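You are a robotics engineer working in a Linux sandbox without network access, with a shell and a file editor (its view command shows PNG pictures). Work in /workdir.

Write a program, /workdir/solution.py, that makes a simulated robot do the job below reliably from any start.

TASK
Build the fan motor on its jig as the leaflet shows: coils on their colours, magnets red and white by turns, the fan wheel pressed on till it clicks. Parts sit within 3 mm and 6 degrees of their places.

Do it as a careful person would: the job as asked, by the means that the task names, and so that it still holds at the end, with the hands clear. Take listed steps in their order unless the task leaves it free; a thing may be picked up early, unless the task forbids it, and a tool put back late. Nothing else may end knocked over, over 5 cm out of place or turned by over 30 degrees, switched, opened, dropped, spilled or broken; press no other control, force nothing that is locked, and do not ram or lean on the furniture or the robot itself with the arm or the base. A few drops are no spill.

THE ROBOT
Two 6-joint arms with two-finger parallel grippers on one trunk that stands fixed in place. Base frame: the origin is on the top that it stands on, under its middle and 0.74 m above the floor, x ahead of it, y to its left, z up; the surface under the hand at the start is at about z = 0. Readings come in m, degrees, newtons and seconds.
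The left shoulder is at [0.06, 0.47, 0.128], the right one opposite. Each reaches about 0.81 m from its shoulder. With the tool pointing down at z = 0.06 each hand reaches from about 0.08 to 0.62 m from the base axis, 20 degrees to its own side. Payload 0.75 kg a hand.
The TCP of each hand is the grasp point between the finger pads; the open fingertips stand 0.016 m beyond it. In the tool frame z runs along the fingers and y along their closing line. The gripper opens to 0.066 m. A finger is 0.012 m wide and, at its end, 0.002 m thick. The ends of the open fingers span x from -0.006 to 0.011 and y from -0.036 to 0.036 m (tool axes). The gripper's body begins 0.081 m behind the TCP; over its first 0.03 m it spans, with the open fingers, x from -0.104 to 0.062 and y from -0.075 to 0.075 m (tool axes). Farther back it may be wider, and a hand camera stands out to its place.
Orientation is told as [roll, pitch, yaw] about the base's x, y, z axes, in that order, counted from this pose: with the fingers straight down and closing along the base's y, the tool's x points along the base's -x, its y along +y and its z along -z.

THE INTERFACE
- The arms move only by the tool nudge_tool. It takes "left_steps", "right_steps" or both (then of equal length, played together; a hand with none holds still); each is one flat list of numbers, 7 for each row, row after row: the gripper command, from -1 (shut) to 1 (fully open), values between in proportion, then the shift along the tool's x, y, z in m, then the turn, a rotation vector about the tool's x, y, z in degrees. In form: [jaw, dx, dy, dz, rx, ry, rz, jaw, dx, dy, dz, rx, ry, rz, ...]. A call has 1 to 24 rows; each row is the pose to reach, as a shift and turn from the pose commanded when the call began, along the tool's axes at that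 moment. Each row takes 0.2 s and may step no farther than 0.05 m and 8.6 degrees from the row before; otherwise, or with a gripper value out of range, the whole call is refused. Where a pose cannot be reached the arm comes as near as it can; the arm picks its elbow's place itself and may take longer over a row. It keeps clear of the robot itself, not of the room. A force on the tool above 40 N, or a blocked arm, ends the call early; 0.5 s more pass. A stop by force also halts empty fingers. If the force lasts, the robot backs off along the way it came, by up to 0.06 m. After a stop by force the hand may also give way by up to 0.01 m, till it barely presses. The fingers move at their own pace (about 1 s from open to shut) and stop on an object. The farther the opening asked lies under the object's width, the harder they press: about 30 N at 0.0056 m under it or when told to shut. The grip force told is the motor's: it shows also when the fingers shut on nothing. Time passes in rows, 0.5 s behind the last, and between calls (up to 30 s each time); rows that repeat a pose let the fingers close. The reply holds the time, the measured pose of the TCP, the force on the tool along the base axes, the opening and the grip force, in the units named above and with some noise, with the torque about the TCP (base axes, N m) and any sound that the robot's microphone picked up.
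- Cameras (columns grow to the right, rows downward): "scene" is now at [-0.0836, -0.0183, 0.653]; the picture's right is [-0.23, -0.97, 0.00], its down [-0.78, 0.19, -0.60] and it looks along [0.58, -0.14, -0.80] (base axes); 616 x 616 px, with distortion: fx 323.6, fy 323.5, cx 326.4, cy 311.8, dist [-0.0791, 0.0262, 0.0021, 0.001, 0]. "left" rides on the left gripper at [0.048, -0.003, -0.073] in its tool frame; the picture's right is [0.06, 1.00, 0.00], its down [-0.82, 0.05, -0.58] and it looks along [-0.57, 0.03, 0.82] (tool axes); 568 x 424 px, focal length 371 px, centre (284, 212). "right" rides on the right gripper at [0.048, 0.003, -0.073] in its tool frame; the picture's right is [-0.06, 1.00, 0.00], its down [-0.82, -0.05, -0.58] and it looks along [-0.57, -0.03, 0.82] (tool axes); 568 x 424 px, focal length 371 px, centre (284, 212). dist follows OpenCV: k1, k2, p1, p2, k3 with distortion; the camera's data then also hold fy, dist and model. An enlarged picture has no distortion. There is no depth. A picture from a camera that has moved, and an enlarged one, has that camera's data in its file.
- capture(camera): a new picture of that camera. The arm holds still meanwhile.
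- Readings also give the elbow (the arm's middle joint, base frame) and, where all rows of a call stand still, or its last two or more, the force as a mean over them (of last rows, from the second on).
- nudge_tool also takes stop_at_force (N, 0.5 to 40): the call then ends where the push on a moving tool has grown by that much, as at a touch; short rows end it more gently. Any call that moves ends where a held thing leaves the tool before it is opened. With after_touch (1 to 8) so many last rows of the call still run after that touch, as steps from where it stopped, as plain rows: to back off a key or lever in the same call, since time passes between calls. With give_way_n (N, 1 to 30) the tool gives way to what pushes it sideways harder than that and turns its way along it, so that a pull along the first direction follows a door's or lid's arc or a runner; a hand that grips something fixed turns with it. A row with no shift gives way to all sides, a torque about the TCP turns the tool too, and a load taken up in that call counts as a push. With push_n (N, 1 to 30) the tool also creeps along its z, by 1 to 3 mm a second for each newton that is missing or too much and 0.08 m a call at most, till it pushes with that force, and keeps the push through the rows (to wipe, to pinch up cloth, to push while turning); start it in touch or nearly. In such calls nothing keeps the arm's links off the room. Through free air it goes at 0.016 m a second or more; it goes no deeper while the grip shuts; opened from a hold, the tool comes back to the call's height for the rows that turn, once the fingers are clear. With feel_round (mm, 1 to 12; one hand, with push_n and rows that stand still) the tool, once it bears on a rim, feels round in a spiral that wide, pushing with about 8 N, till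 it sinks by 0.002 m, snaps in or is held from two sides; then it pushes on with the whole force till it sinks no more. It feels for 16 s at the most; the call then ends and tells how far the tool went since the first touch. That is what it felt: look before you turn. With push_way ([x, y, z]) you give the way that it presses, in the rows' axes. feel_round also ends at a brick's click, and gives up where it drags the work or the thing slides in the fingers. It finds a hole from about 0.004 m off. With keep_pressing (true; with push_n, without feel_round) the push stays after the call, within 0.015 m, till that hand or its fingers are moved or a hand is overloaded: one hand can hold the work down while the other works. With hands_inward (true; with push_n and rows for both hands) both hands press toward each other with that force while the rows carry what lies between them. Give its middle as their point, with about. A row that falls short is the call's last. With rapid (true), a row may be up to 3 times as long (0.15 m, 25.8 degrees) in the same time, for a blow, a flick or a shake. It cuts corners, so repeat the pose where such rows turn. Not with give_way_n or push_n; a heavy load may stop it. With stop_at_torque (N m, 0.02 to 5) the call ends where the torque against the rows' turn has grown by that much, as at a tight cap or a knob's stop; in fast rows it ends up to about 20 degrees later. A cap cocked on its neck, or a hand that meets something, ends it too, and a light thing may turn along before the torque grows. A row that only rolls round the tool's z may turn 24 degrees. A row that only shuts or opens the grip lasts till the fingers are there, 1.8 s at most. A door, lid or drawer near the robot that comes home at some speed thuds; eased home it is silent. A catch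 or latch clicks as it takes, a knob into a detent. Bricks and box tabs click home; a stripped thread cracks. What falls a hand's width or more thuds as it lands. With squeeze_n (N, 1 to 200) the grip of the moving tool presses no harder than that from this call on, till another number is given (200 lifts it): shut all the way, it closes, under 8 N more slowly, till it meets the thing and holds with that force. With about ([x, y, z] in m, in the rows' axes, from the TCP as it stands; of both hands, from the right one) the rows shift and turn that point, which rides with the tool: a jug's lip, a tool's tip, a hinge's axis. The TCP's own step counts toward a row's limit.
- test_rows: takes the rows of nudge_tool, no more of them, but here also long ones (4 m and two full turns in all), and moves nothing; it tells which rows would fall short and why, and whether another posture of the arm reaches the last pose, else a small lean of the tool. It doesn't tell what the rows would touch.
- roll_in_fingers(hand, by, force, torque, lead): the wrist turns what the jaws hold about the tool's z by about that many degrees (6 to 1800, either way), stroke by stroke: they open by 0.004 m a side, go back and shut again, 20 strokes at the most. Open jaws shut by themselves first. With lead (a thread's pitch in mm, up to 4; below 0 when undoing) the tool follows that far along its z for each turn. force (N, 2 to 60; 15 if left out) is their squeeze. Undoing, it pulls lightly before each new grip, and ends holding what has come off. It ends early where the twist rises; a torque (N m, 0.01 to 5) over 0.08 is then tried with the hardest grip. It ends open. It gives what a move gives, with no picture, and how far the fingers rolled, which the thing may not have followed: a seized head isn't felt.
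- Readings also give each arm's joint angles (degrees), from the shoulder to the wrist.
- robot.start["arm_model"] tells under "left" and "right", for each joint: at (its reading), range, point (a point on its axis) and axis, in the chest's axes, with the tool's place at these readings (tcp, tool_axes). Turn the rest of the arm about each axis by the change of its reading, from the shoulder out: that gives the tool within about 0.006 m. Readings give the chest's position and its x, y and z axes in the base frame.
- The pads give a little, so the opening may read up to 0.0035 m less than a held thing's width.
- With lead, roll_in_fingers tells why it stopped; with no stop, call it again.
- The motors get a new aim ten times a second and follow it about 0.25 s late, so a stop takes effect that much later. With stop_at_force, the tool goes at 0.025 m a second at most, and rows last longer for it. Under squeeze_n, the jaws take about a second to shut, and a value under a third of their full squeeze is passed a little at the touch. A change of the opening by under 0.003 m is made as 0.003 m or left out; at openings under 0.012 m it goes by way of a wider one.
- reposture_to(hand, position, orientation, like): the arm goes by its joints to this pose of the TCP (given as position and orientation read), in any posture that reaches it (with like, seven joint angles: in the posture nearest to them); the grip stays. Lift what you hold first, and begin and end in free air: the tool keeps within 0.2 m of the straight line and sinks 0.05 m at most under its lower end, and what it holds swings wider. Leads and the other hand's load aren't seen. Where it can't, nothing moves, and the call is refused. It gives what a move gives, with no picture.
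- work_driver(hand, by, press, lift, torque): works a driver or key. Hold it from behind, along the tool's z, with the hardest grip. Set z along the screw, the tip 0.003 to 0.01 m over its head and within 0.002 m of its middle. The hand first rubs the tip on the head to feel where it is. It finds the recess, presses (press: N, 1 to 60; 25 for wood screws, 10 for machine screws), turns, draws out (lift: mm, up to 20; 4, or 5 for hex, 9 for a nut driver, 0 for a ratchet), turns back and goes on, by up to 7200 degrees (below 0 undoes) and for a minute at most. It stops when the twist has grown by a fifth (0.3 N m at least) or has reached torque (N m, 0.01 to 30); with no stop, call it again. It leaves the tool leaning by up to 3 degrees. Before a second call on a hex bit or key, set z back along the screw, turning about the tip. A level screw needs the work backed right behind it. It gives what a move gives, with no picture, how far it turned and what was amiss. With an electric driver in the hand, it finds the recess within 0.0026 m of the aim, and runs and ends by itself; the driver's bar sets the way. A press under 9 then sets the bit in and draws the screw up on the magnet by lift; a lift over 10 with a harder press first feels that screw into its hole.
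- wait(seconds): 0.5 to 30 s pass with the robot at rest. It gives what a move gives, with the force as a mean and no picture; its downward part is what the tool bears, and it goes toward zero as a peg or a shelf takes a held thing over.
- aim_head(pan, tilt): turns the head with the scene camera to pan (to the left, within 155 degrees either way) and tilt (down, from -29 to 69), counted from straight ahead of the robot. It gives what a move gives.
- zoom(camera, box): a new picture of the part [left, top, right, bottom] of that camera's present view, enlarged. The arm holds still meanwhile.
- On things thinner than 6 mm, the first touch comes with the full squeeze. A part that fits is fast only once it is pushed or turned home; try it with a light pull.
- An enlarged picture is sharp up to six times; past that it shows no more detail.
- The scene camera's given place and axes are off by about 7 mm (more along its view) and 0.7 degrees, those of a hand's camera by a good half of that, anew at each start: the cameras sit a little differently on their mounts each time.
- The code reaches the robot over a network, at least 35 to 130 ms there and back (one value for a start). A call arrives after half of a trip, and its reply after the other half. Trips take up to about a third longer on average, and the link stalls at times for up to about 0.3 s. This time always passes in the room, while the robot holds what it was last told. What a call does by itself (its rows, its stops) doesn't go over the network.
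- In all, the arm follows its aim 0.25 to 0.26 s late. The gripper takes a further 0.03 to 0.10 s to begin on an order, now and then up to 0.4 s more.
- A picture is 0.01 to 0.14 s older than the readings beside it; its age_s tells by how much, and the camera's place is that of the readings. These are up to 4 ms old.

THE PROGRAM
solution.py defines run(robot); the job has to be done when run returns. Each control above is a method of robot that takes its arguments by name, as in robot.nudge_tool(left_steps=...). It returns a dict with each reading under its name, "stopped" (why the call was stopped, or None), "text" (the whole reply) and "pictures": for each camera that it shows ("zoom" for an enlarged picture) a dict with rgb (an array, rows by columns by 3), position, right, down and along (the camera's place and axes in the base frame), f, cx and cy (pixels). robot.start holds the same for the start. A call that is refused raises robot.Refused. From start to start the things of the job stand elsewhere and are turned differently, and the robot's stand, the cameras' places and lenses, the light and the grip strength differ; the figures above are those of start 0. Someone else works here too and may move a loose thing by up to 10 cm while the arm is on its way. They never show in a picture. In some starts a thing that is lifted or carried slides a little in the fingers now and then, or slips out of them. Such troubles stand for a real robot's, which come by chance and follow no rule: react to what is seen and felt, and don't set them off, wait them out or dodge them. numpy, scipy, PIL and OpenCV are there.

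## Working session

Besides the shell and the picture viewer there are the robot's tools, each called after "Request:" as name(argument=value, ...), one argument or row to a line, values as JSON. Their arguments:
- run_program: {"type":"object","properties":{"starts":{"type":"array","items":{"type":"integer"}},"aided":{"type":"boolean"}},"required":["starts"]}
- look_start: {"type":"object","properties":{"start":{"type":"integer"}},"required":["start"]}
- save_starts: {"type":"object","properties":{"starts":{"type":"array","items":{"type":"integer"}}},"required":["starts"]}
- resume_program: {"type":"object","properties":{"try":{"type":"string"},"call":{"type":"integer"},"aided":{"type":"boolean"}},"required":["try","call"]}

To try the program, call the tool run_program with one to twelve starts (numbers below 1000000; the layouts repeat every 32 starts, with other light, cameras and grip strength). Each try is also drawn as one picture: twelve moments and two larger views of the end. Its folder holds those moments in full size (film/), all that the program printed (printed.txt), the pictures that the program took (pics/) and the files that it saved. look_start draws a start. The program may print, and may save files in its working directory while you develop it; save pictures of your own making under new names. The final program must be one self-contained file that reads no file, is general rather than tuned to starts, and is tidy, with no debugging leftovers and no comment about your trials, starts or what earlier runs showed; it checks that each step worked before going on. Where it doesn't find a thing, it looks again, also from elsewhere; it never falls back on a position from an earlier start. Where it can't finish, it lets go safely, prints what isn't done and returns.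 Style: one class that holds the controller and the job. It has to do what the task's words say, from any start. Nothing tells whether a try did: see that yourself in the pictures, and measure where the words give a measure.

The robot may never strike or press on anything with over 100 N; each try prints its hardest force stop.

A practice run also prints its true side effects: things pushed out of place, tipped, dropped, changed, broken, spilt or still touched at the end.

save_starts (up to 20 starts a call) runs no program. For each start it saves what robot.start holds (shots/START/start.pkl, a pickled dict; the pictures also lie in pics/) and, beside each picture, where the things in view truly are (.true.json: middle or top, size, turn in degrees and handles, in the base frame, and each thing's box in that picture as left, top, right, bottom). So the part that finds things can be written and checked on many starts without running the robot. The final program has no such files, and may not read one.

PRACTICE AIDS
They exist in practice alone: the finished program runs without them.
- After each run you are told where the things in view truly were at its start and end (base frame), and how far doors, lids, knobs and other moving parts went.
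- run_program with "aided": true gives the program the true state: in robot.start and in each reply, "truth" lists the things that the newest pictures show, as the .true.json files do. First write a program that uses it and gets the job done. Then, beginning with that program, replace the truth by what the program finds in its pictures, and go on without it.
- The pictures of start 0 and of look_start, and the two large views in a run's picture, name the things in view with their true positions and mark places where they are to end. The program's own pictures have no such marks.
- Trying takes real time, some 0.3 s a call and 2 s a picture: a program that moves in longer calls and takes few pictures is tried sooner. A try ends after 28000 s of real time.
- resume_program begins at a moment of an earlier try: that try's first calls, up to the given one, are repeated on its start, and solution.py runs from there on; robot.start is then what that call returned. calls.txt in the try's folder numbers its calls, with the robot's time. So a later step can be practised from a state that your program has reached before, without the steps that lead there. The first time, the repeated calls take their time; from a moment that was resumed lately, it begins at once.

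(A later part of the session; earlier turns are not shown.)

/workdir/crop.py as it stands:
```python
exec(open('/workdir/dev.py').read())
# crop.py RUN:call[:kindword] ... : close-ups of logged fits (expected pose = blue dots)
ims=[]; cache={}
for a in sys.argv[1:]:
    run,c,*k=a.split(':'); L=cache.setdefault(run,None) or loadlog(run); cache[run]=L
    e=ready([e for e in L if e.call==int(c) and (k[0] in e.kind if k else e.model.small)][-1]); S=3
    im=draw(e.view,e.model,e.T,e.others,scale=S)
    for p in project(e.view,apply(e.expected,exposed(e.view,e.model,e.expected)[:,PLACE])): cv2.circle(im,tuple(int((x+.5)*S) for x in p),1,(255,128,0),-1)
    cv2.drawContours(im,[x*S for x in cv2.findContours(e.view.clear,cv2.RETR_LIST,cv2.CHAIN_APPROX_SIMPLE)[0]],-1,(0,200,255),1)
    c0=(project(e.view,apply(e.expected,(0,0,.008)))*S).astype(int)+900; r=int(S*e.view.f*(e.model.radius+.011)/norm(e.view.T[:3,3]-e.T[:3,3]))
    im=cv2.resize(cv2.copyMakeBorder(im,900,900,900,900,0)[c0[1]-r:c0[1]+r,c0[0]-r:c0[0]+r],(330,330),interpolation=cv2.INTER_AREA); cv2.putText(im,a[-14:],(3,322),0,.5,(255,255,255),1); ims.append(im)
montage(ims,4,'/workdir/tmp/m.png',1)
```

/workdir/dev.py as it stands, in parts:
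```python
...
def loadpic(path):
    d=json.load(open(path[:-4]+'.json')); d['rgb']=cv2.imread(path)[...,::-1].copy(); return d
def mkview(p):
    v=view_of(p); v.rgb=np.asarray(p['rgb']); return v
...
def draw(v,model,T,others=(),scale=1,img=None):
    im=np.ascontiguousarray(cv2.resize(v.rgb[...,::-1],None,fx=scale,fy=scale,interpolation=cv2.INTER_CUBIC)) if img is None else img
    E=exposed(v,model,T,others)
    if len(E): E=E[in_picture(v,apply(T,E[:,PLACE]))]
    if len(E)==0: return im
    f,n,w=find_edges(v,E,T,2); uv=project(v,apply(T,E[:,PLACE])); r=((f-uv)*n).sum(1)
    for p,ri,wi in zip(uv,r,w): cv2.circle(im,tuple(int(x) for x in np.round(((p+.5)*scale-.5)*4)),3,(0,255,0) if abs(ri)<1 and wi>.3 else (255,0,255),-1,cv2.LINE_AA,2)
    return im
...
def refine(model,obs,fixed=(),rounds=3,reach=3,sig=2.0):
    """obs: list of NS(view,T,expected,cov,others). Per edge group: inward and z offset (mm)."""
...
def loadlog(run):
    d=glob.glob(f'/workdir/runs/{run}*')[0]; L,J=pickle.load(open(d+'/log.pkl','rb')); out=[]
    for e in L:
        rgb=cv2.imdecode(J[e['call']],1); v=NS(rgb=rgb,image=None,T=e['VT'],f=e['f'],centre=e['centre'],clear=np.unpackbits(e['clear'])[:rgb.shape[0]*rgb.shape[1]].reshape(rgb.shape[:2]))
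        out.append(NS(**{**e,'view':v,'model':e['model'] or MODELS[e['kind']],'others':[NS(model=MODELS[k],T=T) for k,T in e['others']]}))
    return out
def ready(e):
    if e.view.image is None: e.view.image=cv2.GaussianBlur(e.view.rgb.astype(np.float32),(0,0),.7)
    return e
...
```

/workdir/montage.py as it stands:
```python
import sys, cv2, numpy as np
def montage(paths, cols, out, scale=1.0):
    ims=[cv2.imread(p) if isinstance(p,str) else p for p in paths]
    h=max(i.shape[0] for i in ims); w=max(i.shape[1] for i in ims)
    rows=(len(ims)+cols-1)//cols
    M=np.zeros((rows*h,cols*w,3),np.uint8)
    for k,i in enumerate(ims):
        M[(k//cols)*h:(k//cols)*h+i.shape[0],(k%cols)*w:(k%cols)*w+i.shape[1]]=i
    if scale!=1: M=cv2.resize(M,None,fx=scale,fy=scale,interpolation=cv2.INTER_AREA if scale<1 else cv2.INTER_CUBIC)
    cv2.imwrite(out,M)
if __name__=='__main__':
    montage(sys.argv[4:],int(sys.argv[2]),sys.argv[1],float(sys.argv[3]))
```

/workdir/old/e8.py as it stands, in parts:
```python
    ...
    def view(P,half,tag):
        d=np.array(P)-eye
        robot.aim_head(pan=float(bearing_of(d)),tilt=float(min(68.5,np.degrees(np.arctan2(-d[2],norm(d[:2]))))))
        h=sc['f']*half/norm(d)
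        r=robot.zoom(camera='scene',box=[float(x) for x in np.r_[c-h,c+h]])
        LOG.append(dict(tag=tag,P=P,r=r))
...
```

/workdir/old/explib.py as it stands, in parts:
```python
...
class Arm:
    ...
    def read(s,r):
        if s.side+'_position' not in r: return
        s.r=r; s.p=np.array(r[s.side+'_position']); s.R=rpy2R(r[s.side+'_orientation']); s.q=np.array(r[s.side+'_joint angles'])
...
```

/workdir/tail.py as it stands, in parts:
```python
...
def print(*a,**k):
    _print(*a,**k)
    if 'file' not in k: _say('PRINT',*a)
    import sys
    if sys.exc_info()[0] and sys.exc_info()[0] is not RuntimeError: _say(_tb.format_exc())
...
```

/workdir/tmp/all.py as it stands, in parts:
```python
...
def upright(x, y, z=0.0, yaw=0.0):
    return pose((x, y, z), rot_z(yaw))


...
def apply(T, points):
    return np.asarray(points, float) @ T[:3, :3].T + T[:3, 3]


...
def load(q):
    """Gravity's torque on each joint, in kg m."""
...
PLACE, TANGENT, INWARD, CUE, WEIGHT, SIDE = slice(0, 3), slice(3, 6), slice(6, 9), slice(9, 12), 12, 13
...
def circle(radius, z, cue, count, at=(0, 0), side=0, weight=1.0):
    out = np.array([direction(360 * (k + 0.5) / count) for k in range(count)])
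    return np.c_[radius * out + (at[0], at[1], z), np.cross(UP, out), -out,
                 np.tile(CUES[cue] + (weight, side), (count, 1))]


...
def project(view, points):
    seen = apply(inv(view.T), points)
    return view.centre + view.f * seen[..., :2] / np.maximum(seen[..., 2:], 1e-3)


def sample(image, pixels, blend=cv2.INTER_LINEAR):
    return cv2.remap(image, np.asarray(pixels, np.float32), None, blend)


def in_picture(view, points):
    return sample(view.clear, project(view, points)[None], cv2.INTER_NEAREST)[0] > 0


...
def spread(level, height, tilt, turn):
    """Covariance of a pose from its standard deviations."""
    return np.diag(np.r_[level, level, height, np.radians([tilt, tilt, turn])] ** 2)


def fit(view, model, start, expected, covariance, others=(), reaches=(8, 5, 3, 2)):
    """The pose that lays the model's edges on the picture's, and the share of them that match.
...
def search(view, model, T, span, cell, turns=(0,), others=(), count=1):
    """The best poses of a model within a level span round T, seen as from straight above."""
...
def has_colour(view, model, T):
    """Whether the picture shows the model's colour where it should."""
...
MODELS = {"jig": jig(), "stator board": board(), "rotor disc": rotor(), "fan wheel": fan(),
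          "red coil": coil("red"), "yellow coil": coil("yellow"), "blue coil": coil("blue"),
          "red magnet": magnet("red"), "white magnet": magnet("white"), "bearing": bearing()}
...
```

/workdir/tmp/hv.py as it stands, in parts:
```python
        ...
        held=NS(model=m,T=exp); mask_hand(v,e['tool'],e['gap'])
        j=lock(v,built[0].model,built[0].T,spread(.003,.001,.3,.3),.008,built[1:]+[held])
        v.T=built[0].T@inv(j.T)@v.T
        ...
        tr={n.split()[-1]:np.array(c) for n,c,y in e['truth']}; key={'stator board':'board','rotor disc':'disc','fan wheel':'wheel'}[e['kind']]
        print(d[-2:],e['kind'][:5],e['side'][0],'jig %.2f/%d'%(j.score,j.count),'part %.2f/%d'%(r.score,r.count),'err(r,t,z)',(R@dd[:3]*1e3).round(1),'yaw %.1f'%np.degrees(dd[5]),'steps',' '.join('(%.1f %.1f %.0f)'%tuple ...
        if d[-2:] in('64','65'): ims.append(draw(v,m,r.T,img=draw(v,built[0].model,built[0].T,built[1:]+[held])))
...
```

View /workdir/tmp/m.png

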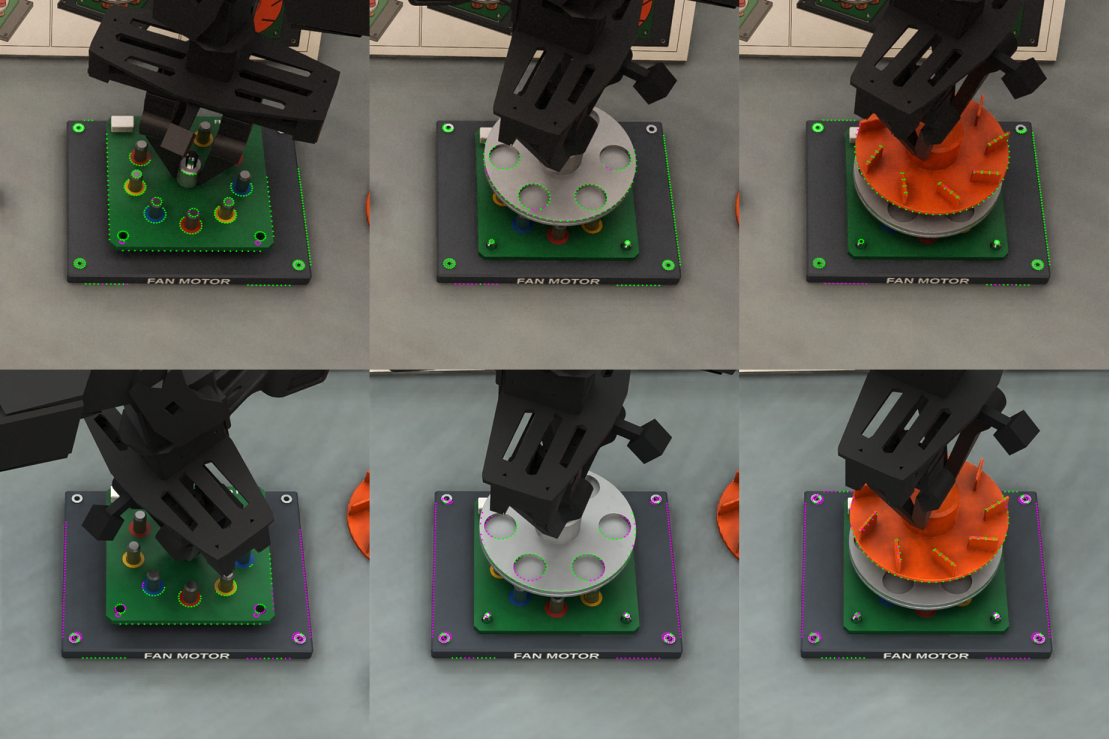

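```bash
cd /workdir && sed -i 's/spread(.003,.001,.3,.3),.008/spread(.008,.012,.5,.5),.006/' tmp/hv.py && sed -i "s/print(d\[-2:\],e\['kind'\]\[:5\]/print(d[-2:],(difference(j.T,built[0].T)*[1e3,1e3,1e3,57,57,57]).round(1) if e['kind'][0]=='s' else '',e['kind'][:5]/; s/,'steps',' '.join.*,'->/,'->/" tmp/hv.py && python3 tmp/hv.py | sed 's/0 \]/]/; s/  */ /g; s/\(\.[0-9]\)0/\1/g; s/err(r,t,z)//'
```

```text
64 [ 2.8 -1.5 -2.8 -0.3 -0.0 0.0] stato r jig 0.91/135 part 0.97/213  [-0.2 -0.2 -0.0] yaw 0.0 ->-0
64 rotor r jig 0.98/146 part 0.9/89  [ 0.1 0.1 0.0] yaw -0.1 ->-0
64 fan w r jig 0.98/175 part 0.92/55  [ 0.7 0.2 -0.0] yaw 0.1 ->-0
65 [-11.6 1.7 15.2 -0.2 -0.4 0.0] stato l jig 0.91/153 part 0.98/111  [ 0.5 -0.5 0.0] yaw -0.0 ->1
65 rotor r jig 0.98/209 part 0.94/99  [ 1.6 -0.5 0.0] yaw -0.0 ->-0
65 fan w r jig 0.98/240 part 0.94/58  [ 0.4 -0.8 0.0] yaw 0.3 ->1
66 [ 1.0 -0.9 4.8 -0.0 -0.3 -0.0] stato l jig 0.85/118 part 0.96/94  [ 1.3 -0.4 0.0] yaw -0.0 ->0
66 rotor r jig 0.94/172 part 0.85/42  [ 0.4 -2.7 0.0] yaw 0.0 ->11
66 rotor r jig 0.95/166 part 0.81/26  [ 0.9 -2.4 0.0] yaw -0.2 ->12
66 rotor r jig 0.95/167 part 0.82/26  [ 1.0 -2.1 0.0] yaw -0.5 ->12
66 rotor r jig 0.95/164 part 0.86/25  [ 0.8 -2.5 0.0] yaw -0.5 ->12
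66 rotor r jig 0.95/164 part 0.9/23  [ 1.3 -2.7 0.0] yaw -0.4 ->12
66 rotor r jig 0.95/163 part 0.83/19  [ 1.1 -2.3 0.0] yaw -0.5 ->12
66 rotor r jig 0.95/165 part 0.83/18  [ 1.5 -2.5 0.0] yaw -0.4 ->12
66 rotor r jig 0.96/160 part 0.84/17  [ 1.1 -2.3 0.0] yaw -0.5 ->1
66 fan w r jig 0.96/209 part 0.96/44  [ 0.4 -1.1 0.0] yaw -0.0 ->-1
67 [ 0.2 -1.3 -0.4 -0.1 -0.4 0.1] stato l jig 0.88/139 part 0.96/120  [ 0.2 -0.6 -0.0] yaw -0.0 ->-0
67 rotor r jig 0.96/169 part 0.91/65  [ 2.2 0.4 0.0] yaw -0.1 ->1
67 fan w r jig 0.95/179 part 0.97/51  [ 1.5 0.5 -0.0] yaw 0.1 ->0
68 [ 5.2 -1.8 -5.4 -0.1 0.1 0.1] stato r jig 0.92/112 part 0.97/75  [-0.9 0.7 -0.0] yaw -0.2 ->1
68 rotor r jig 0.97/155 part 0.86/89  [-0.4 1.0 -0.0] yaw -0.2 ->1
68 fan w r jig 0.98/175 part 0.96/57  [-0.2 0.6 -0.0] yaw 0.2 ->0
69 [-1.8 1.1 2.1 0.1 -0.3 0.0] stato l jig 0.81/140 part 0.94/150  [ 0.0 -0.3 -0.0] yaw -0.0 ->1
69 rotor r jig 0.91/169 part 0.82/72  [ 1.4 1.2 0.0] yaw -0.1 ->-1
69 fan w r jig 0.93/214 part 0.95/51  [ 0.6 0.7 -0.0] yaw -0.0 ->-0
70 [ 1.2 0.1 -0.2 -0.1 -0.2 0.0] stato l jig 0.87/136 part 0.95/106  [-0.2 -0.2 -0.0] yaw -0.1 ->3
70 rotor r jig 0.94/164 part 0.84/65  [-0.9 0.2 -0.0] yaw -0.2 ->-0
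70 fan w r jig 0.95/178 part 0.96/47  [-0.5 0.2 -0.0] yaw 0.0 ->1
71 [ 1.3 3.0 -1.7 0.2 0.0 -0.1] stato l jig 0.89/121 part 0.95/205  [-0.3 0.2 -0.0] yaw 0.1 ->-0
71 rotor l jig 0.97/149 part 0.93/74  [-0.7 -0.3 -0.0] yaw -0.2 ->1
71 fan w l jig 0.97/143 part 0.92/44  [-1.8 -0.3 -0.0] yaw 0.3 ->1
72 [ 1.0 -1.7 2.0 0.1 -0.1 0.3] stato l jig 0.88/126 part 0.97/147  [-0.7 -1.8 -0.1] yaw -0.4 ->1
72 rotor r jig 0.98/139 part 0.87/80  [-0.5 -0.8 0.0] yaw -0.2 ->-0
72 fan w r jig 0.97/160 part 0.96/53  [ 0.2 -0.9 0.0] yaw 0.0 ->0
73 [-0.2 -2.4 -1.2 -0.3 -0.3 -0.1] stato l jig 0.75/131 part 0.96/154  [-0.7 0.3 -0.0] yaw 0.1 ->-0
73 rotor r jig 0.81/169 part 0.78/69  [-1.6 1.1 -0.0] yaw -0.0 ->-0
73 fan w r jig 0.91/205 part 0.92/46  [-0.9 0.4 -0.0] yaw -0.1 ->0
74 [-5.4 -0.6 7.7 -0.1 -0.6 -0.0] stato l jig 0.71/121 part 0.96/152  [ 0.1 0.5 0.0] yaw -0.0 ->0
74 rotor r jig 0.84/198 part 0.85/102  [ 0.6 0.7 0.0] yaw -0.0 ->-0
74 fan w r jig 0.83/203 part 0.9/67  [ 0.4 0.4 -0.0] yaw -0.2 ->0
75 [ 3.0 2.5 -2.0 0.2 -0.2 -0.1] stato l jig 0.87/118 part 0.95/205  [ 0.1 0.0 -0.0] yaw 0.1 ->-0
75 rotor r jig 0.97/124 part 0.98/8  [-0.5 -0.4 -0.0] yaw -0.3 ->1
75 fan w r jig 0.95/129 part 0.92/26  [-0.6 -0.6 -0.0] yaw -0.4 ->1
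(616, 616, 3)
```

```bash
cd /workdir && grep -h "locate_held bearing" runs/02[567]_*/log.txt | awk '{print $5}' | cut -c2-4 | sort | uniq -c | tr '\n' ' '; for s in 70 75; do awk '/PICK bearing/{f=1} f{print} /SEATED bearing/{exit}' runs/027_start$s/log.txt | cut -c1-110; done; python3 crop.py 027_start70:85 027_start70:88 027_start70:90 027_start75:79 027_start75:82 027_start75:86 027_start72:85 027_start68:82
```

```text
      2 0.4      66 0.5      44 0.6      19 0.7       2 0.8 #78 PICK bearing right [399 -128 -0] cost 0.1 lean 0 pick 80 place 60 lift 0 t=153
#80    lock locate_loose bearing s0.62 n85 [-0.3 -0.2 -0.1] [0.6 0.7 -0.0]
#82    settle 2 [0.7 -0.1 -0.5]
#83    gap 0.0 -> 20.0 [0.1 -0.0 -0.2]
#85    lock locate_held bearing s0.47 n64 [0.2 0.9 1.0] [2.3 -0.7 -0.0]
#85    lock locate_held bearing s0.48 n65 [-0.4 2.2 -1.3] [3.8 3.9 0.0]
#88    lock locate_held bearing s0.56 n77 [0.6 0.6 -2.1] [-0.7 -0.4 0.0]
#88    lock locate_held bearing s0.55 n75 [1.3 0.1 -4.4] [-3.6 -2.9 -0.0]
#88    lock locate_built stator board s0.98 n169 [-0.2 0.0 0.1] [-0.1 -0.1 -0.1]
#89    settle 1 [0.2 0.7 0.8]
#90    lock locate_held bearing s0.52 n71 [0.6 0.5 -1.2] [-0.6 -1.1 -0.0]
#90    lock locate_held bearing s0.54 n72 [2.9 4.5 -2.4] [14.6 -9.2 0.0]
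#90    lock locate_built stator board s0.97 n164 [0.2 -0.2 -0.1] [-0.0 -0.0 -0.0]
#91    settle 1 [0.6 0.3 0.3]
#94    lower 3 floor 0 [-0.2 -0.5 1.2] F [1.5, 0.7, 0.8]
#95    gap 26.0 -> 26.2 [0.1 0.2 1.3]
#98    lock locate_built stator board s0.99 n269 [-0.3 0.2 0.1] [-0.0 -0.0 0.0]
#98    lock confirm bearing s0.63 n86 [-0.0 -0.7 -0.3] [1.1 -0.7 0.0]
#98 SEATED bearing [289.9 -50.5 34.7] 0 [([0.29, -0.051, 0.041], [0.035, 0.047], 168.0, 0)]
#73 PICK bearing left [321 223 -0] cost 0.0 lean 0 pick -40 place -50 lift 0 t=130
#75    lock locate_loose bearing s0.59 n80 [0.1 0.0 -0.1] [-0.2 -0.6 -0.0]
#76    settle 1 [-0.2 0.7 -0.9]
#77    gap 0.0 -> 20.8 [-0.0 0.3 1.2]
#79    lock locate_held bearing s0.53 n73 [0.4 -0.4 0.0] [0.5 1.4 0.0]
#79    lock locate_held bearing s0.57 n74 [4.7 -3.2 -1.3] [-10.5 -16.9 0.0]
#82    lock locate_held bearing s0.55 n75 [0.7 -0.3 -0.5] [-1.4 -1.8 -0.0]
#82    lock locate_held bearing s0.55 n75 [-0.3 0.5 -0.8] [5.3 4.5 0.0]
#82    lock locate_built stator board s0.96 n159 [-0.2 -0.2 0.2] [-0.0 0.0 0.0]
#85    settle 3 [-0.4 0.0 0.1]
#86    lock locate_held bearing s0.57 n78 [0.6 -0.3 -0.8] [-0.2 -0.7 -0.0]
#86    lock locate_held bearing s0.62 n85 [1.7 0.1 -1.2] [3.1 -6.0 -0.0]
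#86    lock locate_built stator board s0.97 n178 [-0.0 0.2 0.1] [0.0 -0.0 0.0]
#87    settle 1 [-0.3 0.4 0.0]
#90    lower 3 floor 0 [0.5 0.2 -0.5] F [0.3, 0.4, 1.9]
#91    gap 26.8 -> 26.9 [0.0 0.3 0.6]
#94    lock locate_built stator board s0.98 n290 [-0.3 -0.3 -0.2] [0.0 0.0 -0.1]
#94    lock confirm bearing s0.75 n103 [-0.1 0.3 -0.6] [-1.0 0.1 -0.0]
#94 SEATED bearing [339.5 99.9 34.8] 0 [([0.339, 0.1, 0.041], [0.035, 0.047], -33.0, 0)]
```

View /workdir/tmp/m.png

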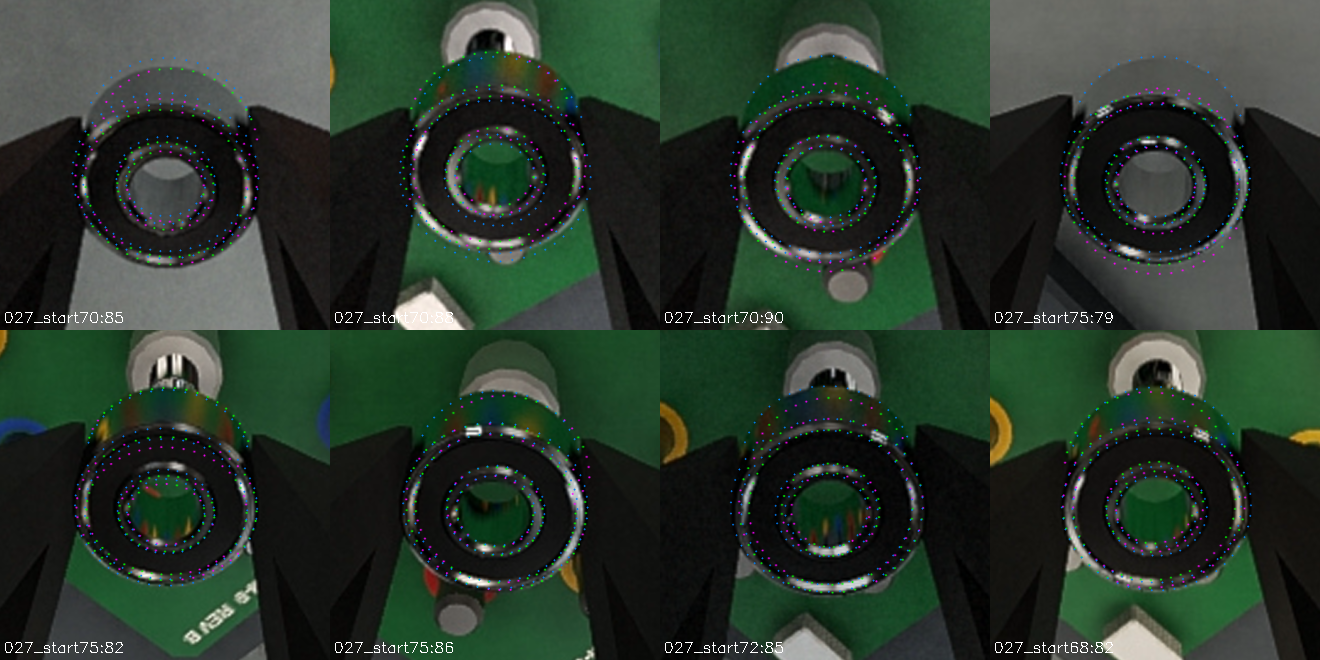

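```bash
cd /workdir && cat > tmp/scores.py <<'E'
import glob,re,sys,collections,numpy as np
S=collections.defaultdict(list)
for f in sorted(glob.glob('runs/%s_*/log.txt'%sys.argv[1])):
    seen=set()
    for l in open(f):
        m=re.match(r'#(\d+) +lock (\w*) (.*) s([\d.]+) n(\d+)',l)
        if m and ((m[1],m[3]) not in seen or m[2]=='confirm'): seen.add((m[1],m[3])); S[m[3],m[2]].append((float(m[4]),int(m[5])))
for k in sorted(S):
    a=np.array(S[k]); print('%-14s %-16s n=%3d'%(*k,len(a)),'lowest',np.sort(a[:,0])[:4],'p10 %.2f med %.2f'%tuple(np.percentile(a[:,0],[10,50])),'count min',int(np.sort(a[:,1])[0]),int(np.percentile(a[:,1],10)))
E
python3 tmp/scores.py '02[67]'
```

```text
bearing        confirm          n= 36 lowest [0.63 0.67 0.67 0.68] p10 0.69 med 0.77 count min 86 94
bearing        locate_held      n= 58 lowest [0.47 0.5  0.52 0.52] p10 0.53 med 0.61 count min 64 73
bearing        locate_loose     n= 36 lowest [0.58 0.59 0.59 0.6 ] p10 0.60 med 0.70 count min 79 83
blue coil      confirm          n= 36 lowest [0.87 0.88 0.88 0.88] p10 0.90 med 0.95 count min 55 66
blue coil      locate_held      n= 54 lowest [0.61 0.61 0.63 0.75] p10 0.80 med 0.90 count min 39 63
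blue coil      locate_loose     n= 36 lowest [0.78 0.9  0.92 0.92] p10 0.93 med 0.97 count min 56 74
fan wheel      confirm          n= 18 lowest [0.65 0.71 0.72 0.72] p10 0.72 med 0.76 count min 84 95
fan wheel      locate_built     n=  6 lowest [0.7  0.71 0.73 0.74] p10 0.70 med 0.73 count min 95 95
fan wheel      locate_held      n= 54 lowest [0.59 0.62 0.66 0.66] p10 0.67 med 0.71 count min 51 57
fan wheel      locate_loose     n= 54 lowest [0.63 0.68 0.68 0.68] p10 0.71 med 0.83 count min 67 75
fingers        calibrate_camera n= 72 lowest [0.97 0.98 0.98 0.98] p10 0.98 med 1.00 count min 100 102
jig            locate_built     n=181 lowest [0.48 0.77 0.78 0.78] p10 0.86 med 0.92 count min 55 116
red coil       confirm          n= 36 lowest [0.81 0.81 0.83 0.86] p10 0.86 med 0.93 count min 52 64
red coil       locate_held      n= 56 lowest [0.63 0.74 0.74 0.74] p10 0.77 med 0.83 count min 48 60
red coil       locate_loose     n= 41 lowest [0.02 0.85 0.85 0.85] p10 0.87 med 0.93 count min 1 69
red magnet     confirm          n= 36 lowest [0.95 0.95 0.95 0.96] p10 0.96 med 0.97 count min 47 47
red magnet     locate_held      n= 58 lowest [0.82 0.84 0.84 0.85] p10 0.87 med 0.94 count min 44 61
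red magnet     locate_loose     n= 40 lowest [0.92 0.94 0.94 0.95] p10 0.95 med 0.97 count min 54 65
rotor disc     confirm          n= 18 lowest [0.85 0.86 0.87 0.87] p10 0.87 med 0.92 count min 181 187
rotor disc     locate_built     n=136 lowest [0.66 0.71 0.72 0.74] p10 0.80 med 0.89 count min 55 70
rotor disc     locate_held      n= 67 lowest [0.64 0.65 0.66 0.66] p10 0.69 med 0.74 count min 82 89
rotor disc     locate_loose     n= 54 lowest [0.76 0.77 0.78 0.78] p10 0.79 med 0.90 count min 122 142
stator board   confirm          n= 18 lowest [0.94 0.95 0.95 0.95] p10 0.95 med 0.96 count min 254 269
stator board   locate_built     n=258 lowest [0.68 0.78 0.79 0.83] p10 0.87 med 0.93 count min 51 78
stator board   locate_held      n= 62 lowest [0.87 0.88 0.88 0.9 ] p10 0.90 med 0.94 count min 127 131
stator board   locate_loose     n= 56 lowest [0.2  0.85 0.86 0.86] p10 0.91 med 0.96 count min 51 177
white magnet   confirm          n= 36 lowest [0.87 0.96 0.96 0.97] p10 0.97 med 0.99 count min 43 48
white magnet   locate_held      n= 58 lowest [0.71 0.71 0.72 0.74] p10 0.75 med 0.81 count min 41 52
white magnet   locate_loose     n= 40 lowest [0.91 0.96 0.97 0.97] p10 0.97 med 0.98 count min 49 66
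yellow coil    confirm          n= 36 lowest [0.84 0.86 0.86 0.88] p10 0.88 med 0.94 count min 61 64
yellow coil    locate_held      n= 55 lowest [0.81 0.83 0.84 0.84] p10 0.84 med 0.89 count min 65 67
yellow coil    locate_loose     n= 38 lowest [0.04 0.87 0.9  0.9 ] p10 0.92 med 0.98 count min 3 74
```

```bash
cd /workdir && cat > tmp/bear.py <<'E'
exec(open('/workdir/dev.py').read())
m=MODELS['bearing']; out=[]
for d in sorted(glob.glob('runs/02[567]_*')):
    seen=set()
    for e in loadlog(d[5:]):
        if e.kind=='bearing' and e.call not in seen and e.score>.4:
            seen.add(e.call); out.append(dict(run=d[5:],who=e.who,call=e.call,rgb=e.view.rgb,VT=e.view.T,f=e.view.f,centre=e.view.centre,clear=e.view.clear,T=e.T,expected=e.expected,cov=e.cov,span=e.span,score=e.score,others=[(next(k for k,v in MODELS.items() if v is o.model),o.T) for o in e.others]))
pickle.dump(out,open('tmp/bear.pkl','wb')); print(len(out))
E
python3 tmp/bear.py; cat > tmp/bear2.py <<'E'
exec(open('/workdir/dev.py').read())
B=pickle.load(open('tmp/bear.pkl','rb'))
def ob(b): return NS(view=NS(rgb=b['rgb'],image=cv2.GaussianBlur(b['rgb'].astype(np.float32),(0,0),.7),T=b['VT'],f=b['f'],centre=b['centre'],clear=b['clear']),T=b['T'],expected=b['expected'],cov=b['cov'],span=b['span'],who=b['who'],others=[NS(model=MODELS[k],T=T) for k,T in b['others']])
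if __name__=='__main__':
  E=[circle(0.0096,0.012,"dark",48,side=s) for s in(1,-1)]+[circle(0.00574,0.01201,"white",32,side=s) for s in(1,-1)]+[circle(0.0046,0.01202,"dark",24,side=s) for s in(1,-1)]+[circle(0.0046,0.01203,"any",24,side=s,weight=.1) for s in(1,-1)]+[circle(0.0108,0.0118,"any",48,side=s,weight=.5) for s in(1,-1)]+[circle(0.0108,0.0117,"dark",48,side=s,weight=.1) for s in(1,-1)]+[circle(0.0107,0.0007,"any",48,side=1,weight=.5)]
  m=NS(**{**vars(MODELS['bearing']),'edges':np.vstack(E)})
  for who in('locate_loose','locate_held','confirm'):
    print(who); refine(m,[ob(b) for b in B if b['who']==who],fixed=[(k,1) for k in range(13)],rounds=2)
E
python3 tmp/bear2.py | sed 's/  */ /g; s/ 0.00 0.00\] out/] out/; s/sd \[[^]]*\]//'
```

```text
189
locate_loose
0 [ 0.70 0.00 0.00 0.00 0.50 1.00] out,dz [ 0.16 -0.00]  n 1118 match 0.57 strength 0.69
1 [11.70 -0.33 -0.33 -0.33 0.10 -1.00] out,dz [-0.24 -0.00]  n 1441 match 0.21 strength 0.90
2 [11.70 -0.33 -0.33 -0.33 0.10 1.00] out,dz [-0.32 -0.00]  n 1127 match 0.10 strength 0.69
3 [11.80 0.00 0.00 0.00 0.50 -1.00] out,dz [-0.19 -0.00]  n 1442 match 0.55 strength 0.99
4 [ 11.80 0.00 0.00 0.00 0.50 1.00] out,dz [-0.17 -0.00]  n 1127 match 0.59 strength 0.96
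5 [12.00 -0.33 -0.33 -0.33 1.00 -1.00] out,dz [-0.19 0.00]  n 1425 match 0.76 strength 0.97
6 [12.00 -0.33 -0.33 -0.33 1.00 1.00] out,dz [ 0.06 0.00]  n 1147 match 0.74 strength 0.98
7 [12.01 0.33 0.33 0.33 1.00 -1.00] out,dz [-0.03 0.00]  n 914 match 0.72 strength 0.98
8 [ 12.01 0.33 0.33 0.33 1.00 1.00] out,dz [ 0.19 0.00]  n 798 match 0.81 strength 0.97
9 [12.02 -0.33 -0.33 -0.33 1.00 -1.00] out,dz [-0.24 0.00]  n 677 match 0.79 strength 0.99
10 [12.02 -0.33 -0.33 -0.33 1.00 1.00] out,dz [ 0.05 0.00]  n 616 match 0.75 strength 0.99
11 [12.03 0.00 0.00 0.00 0.10 -1.00] out,dz [-0.23 0.00]  n 677 match 0.79 strength 0.99
12 [ 12.03 0.00 0.00 0.00 0.10 1.00] out,dz [ 0.05 0.00]  n 616 match 0.75 strength 0.99
locate_held
0 [ 0.70 0.00 0.00 0.00 0.50 1.00] out,dz [ 0.04 -0.00]  n 1715 match 0.78 strength 0.91
1 [11.70 -0.33 -0.33 -0.33 0.10 -1.00] out,dz [ 0.04 -0.00]  n 2343 match 0.17 strength 0.67
2 [11.70 -0.33 -0.33 -0.33 0.10 1.00] out,dz [ 0.05 -0.00]  n 1723 match 0.10 strength 0.36
3 [11.80 0.00 0.00 0.00 0.50 -1.00] out,dz [-0.15 0.00]  n 2340 match 0.54 strength 0.97
4 [ 11.80 0.00 0.00 0.00 0.50 1.00] out,dz [-0.35 0.00]  n 1727 match 0.63 strength 0.96
5 [12.00 -0.33 -0.33 -0.33 1.00 -1.00] out,dz [-0.16 0.00]  n 2306 match 0.54 strength 0.90
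6 [12.00 -0.33 -0.33 -0.33 1.00 1.00] out,dz [-0.12 -0.00]  n 1758 match 0.68 strength 0.97
7 [12.01 0.33 0.33 0.33 1.00 -1.00] out,dz [ 0.05 0.00]  n 1471 match 0.73 strength 0.97
8 [ 12.01 0.33 0.33 0.33 1.00 1.00] out,dz [-0.08 -0.00]  n 1249 match 0.71 strength 0.97
9 [12.02 -0.33 -0.33 -0.33 1.00 -1.00] out,dz [ 0.04 -0.00]  n 1080 match 0.50 strength 0.89
10 [12.02 -0.33 -0.33 -0.33 1.00 1.00] out,dz [ 0.04 0.00]  n 956 match 0.66 strength 0.92
11 [12.03 0.00 0.00 0.00 0.10 -1.00] out,dz [-0.01 -0.00]  n 1079 match 0.63 strength 0.97
12 [ 12.03 0.00 0.00 0.00 0.10 1.00] out,dz [-0.02 -0.00]  n 956 match 0.56 strength 0.98
confirm
0 [ 0.70 0.00 0.00 0.00 0.50 1.00] out,dz [-0.10 -0.00]  n 749 match 0.78 strength 0.82
1 [11.70 -0.33 -0.33 -0.33 0.10 -1.00] out,dz [-1.06 -0.00]  n 903 match 0.20 strength 0.99
2 [11.70 -0.33 -0.33 -0.33 0.10 1.00] out,dz [-1.07 0.00]  n 757 match 0.23 strength 0.98
3 [11.80 0.00 0.00 0.00 0.50 -1.00] out,dz [ 0.06 0.00]  n 912 match 0.63 strength 0.99
4 [ 11.80 0.00 0.00 0.00 0.50 1.00] out,dz [ 0.05 -0.00]  n 750 match 0.91 strength 0.99
5 [12.00 -0.33 -0.33 -0.33 1.00 -1.00] out,dz [-0.27 -0.00]  n 896 match 0.87 strength 0.99
6 [12.00 -0.33 -0.33 -0.33 1.00 1.00] out,dz [-0.01 0.00]  n 759 match 0.85 strength 0.98
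7 [12.01 0.33 0.33 0.33 1.00 -1.00] out,dz [ 0.02 0.00]  n 580 match 0.87 strength 0.98
8 [ 12.01 0.33 0.33 0.33 1.00 1.00] out,dz [ 0.30 -0.00]  n 521 match 0.84 strength 0.98
9 [12.02 -0.33 -0.33 -0.33 1.00 -1.00] out,dz [-0.28 -0.00]  n 431 match 0.89 strength 0.97
10 [12.02 -0.33 -0.33 -0.33 1.00 1.00] out,dz [ 0.16 0.00]  n 402 match 0.56 strength 0.85
11 [12.03 0.00 0.00 0.00 0.10 -1.00] out,dz [-0.27 -0.00]  n 431 match 0.88 strength 0.99
12 [ 12.03 0.00 0.00 0.00 0.10 1.00] out,dz [ 0.11 -0.00]  n 402 match 0.60 strength 0.98
```

```bash
cd /workdir && grep -h "survey missing" runs/02[567]_*/log.txt | grep -v "missing \[\]" | cut -c1-60; grep -h "survey missing" runs/027_start73/log.txt | sed 's/), (/ /g; s/[\x27,]//g' | cut -c1-700; grep -l "missing \['" runs/02[567]_*/log.txt; ls runs/027_start73/pics | head -30 | tr '\n' ' '
```

```text
#32 survey missing ['red coil'] [('jig', '[342 3]', 0), ('ro
#32 survey missing [red coil] [(jig [342 3] 0 rotor disc [178 -67] 7 fan wheel [388 -135] 9 stator board [210 102] -19 white magnet [427 -241] 0 white magnet [369 -400] 0 red magnet [74 160] 1 red magnet [168 -358] 0 white magnet [298 -293] 0 red magnet [284 -113] 0 yellow coil [385 358] 0 yellow coil [334 161] 0 yellow coil [477 374] 0 red coil [450 445] 0 red coil [350 221] 0 blue coil [116 352] 0 blue coil [385 446] 0 blue coil [435 202] 0 bearing [480 10] 0)]
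runs/027_start73/log.txt
000_left.json 000_left.png 000_right.json 000_right.png 000_scene.json 000_scene.png 004_scene.json 004_scene.png 005_zoom.json 005_zoom.png 006_zoom.json 006_zoom.png 007_zoom.json 007_zoom.png 008_zoom.json 008_zoom.png 009_zoom.json 009_zoom.png 011_zoom.json 011_zoom.png 012_zoom.json 012_zoom.png 013_zoom.json 013_zoom.png 016_scene.json 016_scene.png 017_zoom.json 017_zoom.png 018_zoom.json 018_zoom.png 
```

```bash
cd /workdir && cat > tmp/s73.py <<'E'
exec(open('/workdir/dev.py').read())
ims=[]
for f in sorted(glob.glob('runs/027_start73/pics/0[0-3]*_zoom.png')):
    v=mkview(loadpic(f))
    if not in_picture(v,[(.074,.16,0)])[0]: continue
    for k in('red coil','red magnet'):
        m=MODELS[k]; h=search(v,m,upright(.074,.16),.02,.001)[0]; r=fit(v,m,h.T,h.T,spread(0.005, 0.004, 1, 5), reaches=(6, 4, 3, 2))
        print(f[-12:],k,h.T[:2,3]*1e3,'hit %.2f fit %.2f'%(h.score,r.score),has_colour(v,m,r.T),r.T[:3,3]*1e3)
        im=draw(v,m,r.T,scale=5); c=(project(v,(.074,.16,.008))*5).astype(int)+200; ims.append(cv2.copyMakeBorder(im,200,200,200,200,0)[c[1]-130:c[1]+130,c[0]-130:c[0]+130])
montage(ims,4,'tmp/m.png',1)
E
python3 tmp/s73.py
```

```text
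007_zoom.png red coil [  74.00  160.00] hit 0.92 fit 0.98 True [ 74.15 159.98  -0.79]
007_zoom.png red magnet [  74.00  160.00] hit 0.95 fit 0.98 True [  72.94  158.82    4.56]
019_zoom.png red coil [  74.00  161.00] hit 0.91 fit 0.99 True [ 74.15 161.66  -0.76]
019_zoom.png red magnet [  74.00  162.00] hit 0.95 fit 0.99 True [  72.99  160.65    4.41]
029_zoom.png red coil [  73.00  158.00] hit 0.92 fit 0.99 True [ 73.46 158.14  -0.62]
029_zoom.png red magnet [  73.00  158.00] hit 0.95 fit 0.99 True [  72.37  156.95    4.39]
```

View /workdir/tmp/m.png

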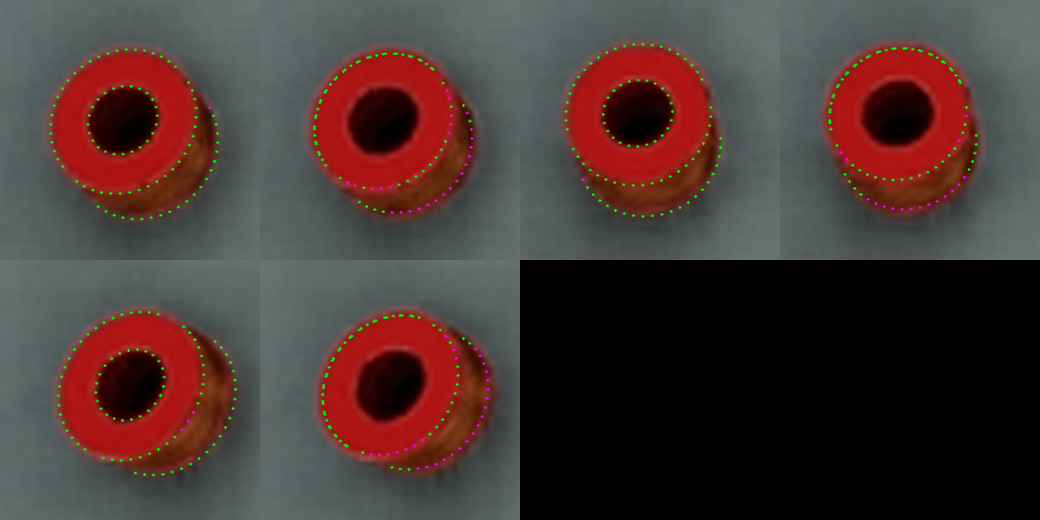

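```bash
cd /workdir && cat > tmp/conf.py <<'E'
exec(open('/workdir/dev.py').read())
import re,collections
small=[k for k in MODELS if MODELS[k].small]; R=collections.defaultdict(list); F=collections.defaultdict(list); crops=collections.defaultdict(list)
def bright(v,T,radii,z):
    P=apply(T,np.vstack([circle(r,z,'any',24)[:,PLACE] for r in radii])); return np.median(sample(v.image,project(v,P)[None])[0].max(1))
for d in sorted(glob.glob('runs/02[567]_*')):
    l=next((l for l in open(d+'/log.txt') if 'survey' in l),'')
    things=[(k,int(x)/1e3,int(y)/1e3) for k,x,y in re.findall(r"\('([a-z ]+)', '\[(-?\d+) (-?\d+)\]'",l)]
    if d.endswith('73'): things=[('red coil',x,y) if x==.074 else (k,x,y) for k,x,y in things]
    views=[mkview(loadpic(f)) for f in sorted(glob.glob(d+'/pics/0*_zoom.png'))[:8] if int(f[-12:-9])<15]
    for k,x,y in things:
        if k not in small: continue
        vs=[v for v in views if in_picture(v,[(x+a,y+b,0) for a in(-.02,.02) for b in(-.02,.02)]).all()]
        if not vs: continue
        v=vs[0]; mer={}
        for k2 in small:
            m=MODELS[k2]; h=search(v,m,upright(x,y),.008,.001)[0]; r=fit(v,m,h.T,h.T,spread(0.005, 0.004, 1, 5), reaches=(6, 4, 3, 2))
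            if h.score>.25 and r.score>.45 and has_colour(v,m,r.T):
                mer[k2]=h.score+r.score; F[k,k2].append((bright(v,r.T,(.001,.002,.003),m.height),bright(v,r.T,(.0078,),m.height),bright(v,r.T,(.02,),0),r.score))
        for k2 in mer: R[k,k2].append(mer.get(k,0)-mer[k2] if k2!=k else mer[k])
        if k not in mer: print('unseen',d,k,x,y)
        c=project(v,(x,y,.008)).astype(int)+50; crops[k].append(cv2.resize(cv2.copyMakeBorder(v.rgb[...,::-1],50,50,50,50,0)[c[1]-25:c[1]+25,c[0]-25:c[0]+25],(100,100),interpolation=cv2.INTER_CUBIC))
for k in sorted(R):
    a=np.array(F[k]); print(k,len(R[k]),'margin/merit min',np.sort(R[k])[:3],'core/ring',np.percentile(a[:,0]/a[:,1],[0,5,95,100]),'ring/bench',np.percentile(a[:,1]/a[:,2],[0,100]),'score',np.percentile(a[:,3],[0,5,100]))
montage([c for k in('red coil','red magnet','white magnet','bearing') for c in crops[k][::max(1,len(crops[k])//12)][:12]],12,'tmp/m.png',1)
E
python3 tmp/conf.py | sed 's/  */ /g'
```

```text
('bearing', 'bearing') 28 margin/merit min [ 1.22 1.22 1.27] core/ring [ 0.19 0.21 0.89 0.98] ring/bench [ 0.26 0.50] score [ 0.71 0.72 0.88]
('bearing', 'white magnet') 28 margin/merit min [ 0.02 0.03 0.12] core/ring [ 0.22 0.24 0.90 0.97] ring/bench [ 0.28 0.94] score [ 0.48 0.49 0.75]
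('blue coil', 'blue coil') 84 margin/merit min [ 1.18 1.26 1.26] core/ring [ 0.11 0.15 0.25 0.25] ring/bench [ 1.30 1.81] score [ 0.71 0.72 0.98]
('red coil', 'red coil') 84 margin/merit min [ 1.75 1.75 1.76] core/ring [ 0.07 0.13 0.29 0.30] ring/bench [ 1.37 2.07] score [ 0.89 0.93 1.00]
('red coil', 'red magnet') 84 margin/merit min [-0.04 -0.03 0.03] core/ring [ 0.08 0.13 0.28 0.30] ring/bench [ 1.37 2.09] score [ 0.61 0.65 0.98]
('red magnet', 'red coil') 23 margin/merit min [ 0.73 0.73 0.78] core/ring [ 1.01 1.02 1.25 1.27] ring/bench [ 1.30 1.94] score [ 0.45 0.46 0.69]
('red magnet', 'red magnet') 83 margin/merit min [ 1.81 1.86 1.87] core/ring [ 1.01 1.07 1.24 1.25] ring/bench [ 1.27 1.98] score [ 0.87 0.95 0.99]
('white magnet', 'white magnet') 84 margin/merit min [ 1.70 1.73 1.75] core/ring [ 0.68 0.69 0.81 0.84] ring/bench [ 1.34 2.64] score [ 0.90 0.95 1.00]
('yellow coil', 'yellow coil') 84 margin/merit min [ 1.84 1.84 1.84] core/ring [ 0.17 0.19 0.34 0.35] ring/bench [ 1.52 2.51] score [ 0.95 0.96 1.00]
```

View /workdir/tmp/m.png

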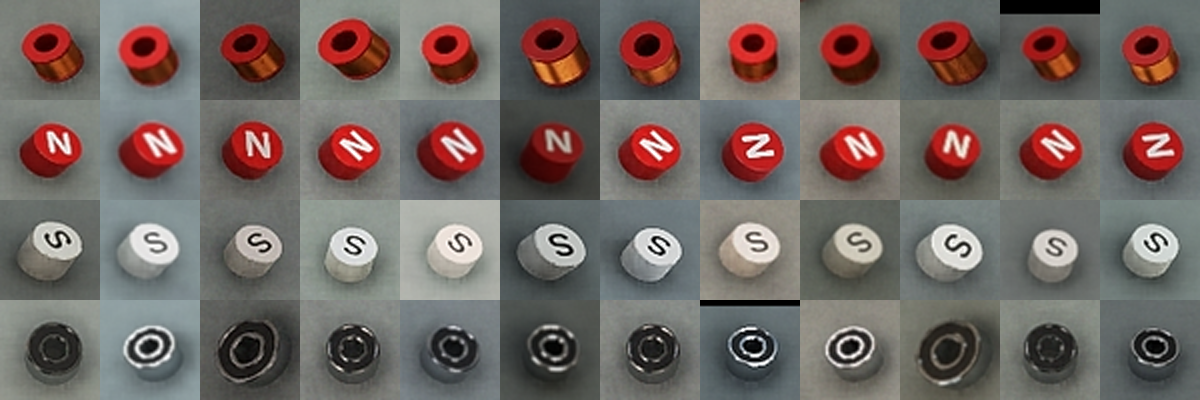

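```bash
cd /workdir && cat > tmp/core.py <<'E'
exec(open('/workdir/dev.py').read())
import collections
F=collections.defaultdict(list)
def ring(v,T,r,z):
    P=apply(T,circle(r,z,'any',24)[:,PLACE]); P=P[in_picture(v,P)]
    return np.median(sample(v.image,project(v,P)[None])[0],axis=0) if len(P) else np.zeros(3)
for d in sorted(glob.glob('runs/02[56]_*')):
    for e in loadlog(d[5:]):
        if e.kind in('red coil','red magnet','white magnet','bearing') and e.score>.55 and e.who in('locate_loose','confirm'):
            v=ready(e).view; h=e.model.height; R=ring(v,e.T,.008,h)
            F[e.kind,e.who].append([ring(v,e.T,r,h).sum()/R.sum() for r in(.002,.003,.004)]+[R.sum()/ring(v,e.T,.018,0).sum()]); v.image=None
for k in sorted(F): a=np.array(F[k]); print(k,len(a),*[np.percentile(a[:,i],[0,5,95,100]) for i in range(4)])
E
python3 tmp/core.py 2>&1 | sed 's/  */ /g'
```

```text
('bearing', 'confirm') 12 [ 1.07 1.09 3.53 4.48] [ 1.12 1.13 3.01 3.64] [ 1.27 1.40 2.50 2.72] [ 0.97 0.97 1.45 1.45]
('bearing', 'locate_loose') 32 [ 0.13 0.19 1.01 1.19] [ 0.14 0.22 1.11 1.26] [ 0.58 0.64 1.30 1.64] [ 0.18 0.21 0.45 0.48]
('red coil', 'confirm') 36 [ 0.71 0.78 1.74 1.84] [ 0.64 0.71 1.55 1.63] [ 0.27 0.27 0.61 0.75] [ 1.39 1.43 2.74 2.99]
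('red coil', 'locate_loose') 101 [ 0.02 0.08 0.20 0.24] [ 0.04 0.10 0.21 0.27] [ 0.11 0.16 0.25 0.30] [ 0.58 0.66 1.09 1.16]
('red magnet', 'confirm') 36 [ 1.23 1.35 2.14 2.50] [ 2.08 2.09 2.73 2.88] [ 2.13 2.24 3.06 3.23] [ 0.50 0.52 0.72 0.73]
('red magnet', 'locate_loose') 110 [ 1.08 1.14 2.08 2.20] [ 1.77 1.98 2.88 3.04] [ 1.89 2.14 3.33 3.57] [ 0.59 0.63 0.92 0.98]
('white magnet', 'confirm') 36 [ 0.89 0.90 1.00 1.00] [ 0.76 0.79 0.99 1.00] [ 0.29 0.42 0.65 0.78] [ 1.24 1.25 2.10 2.21]
('white magnet', 'locate_loose') 110 [ 0.90 0.93 1.00 1.02] [ 0.73 0.84 0.99 1.00] [ 0.16 0.26 0.60 0.66] [ 1.39 1.57 2.37 2.74]
```

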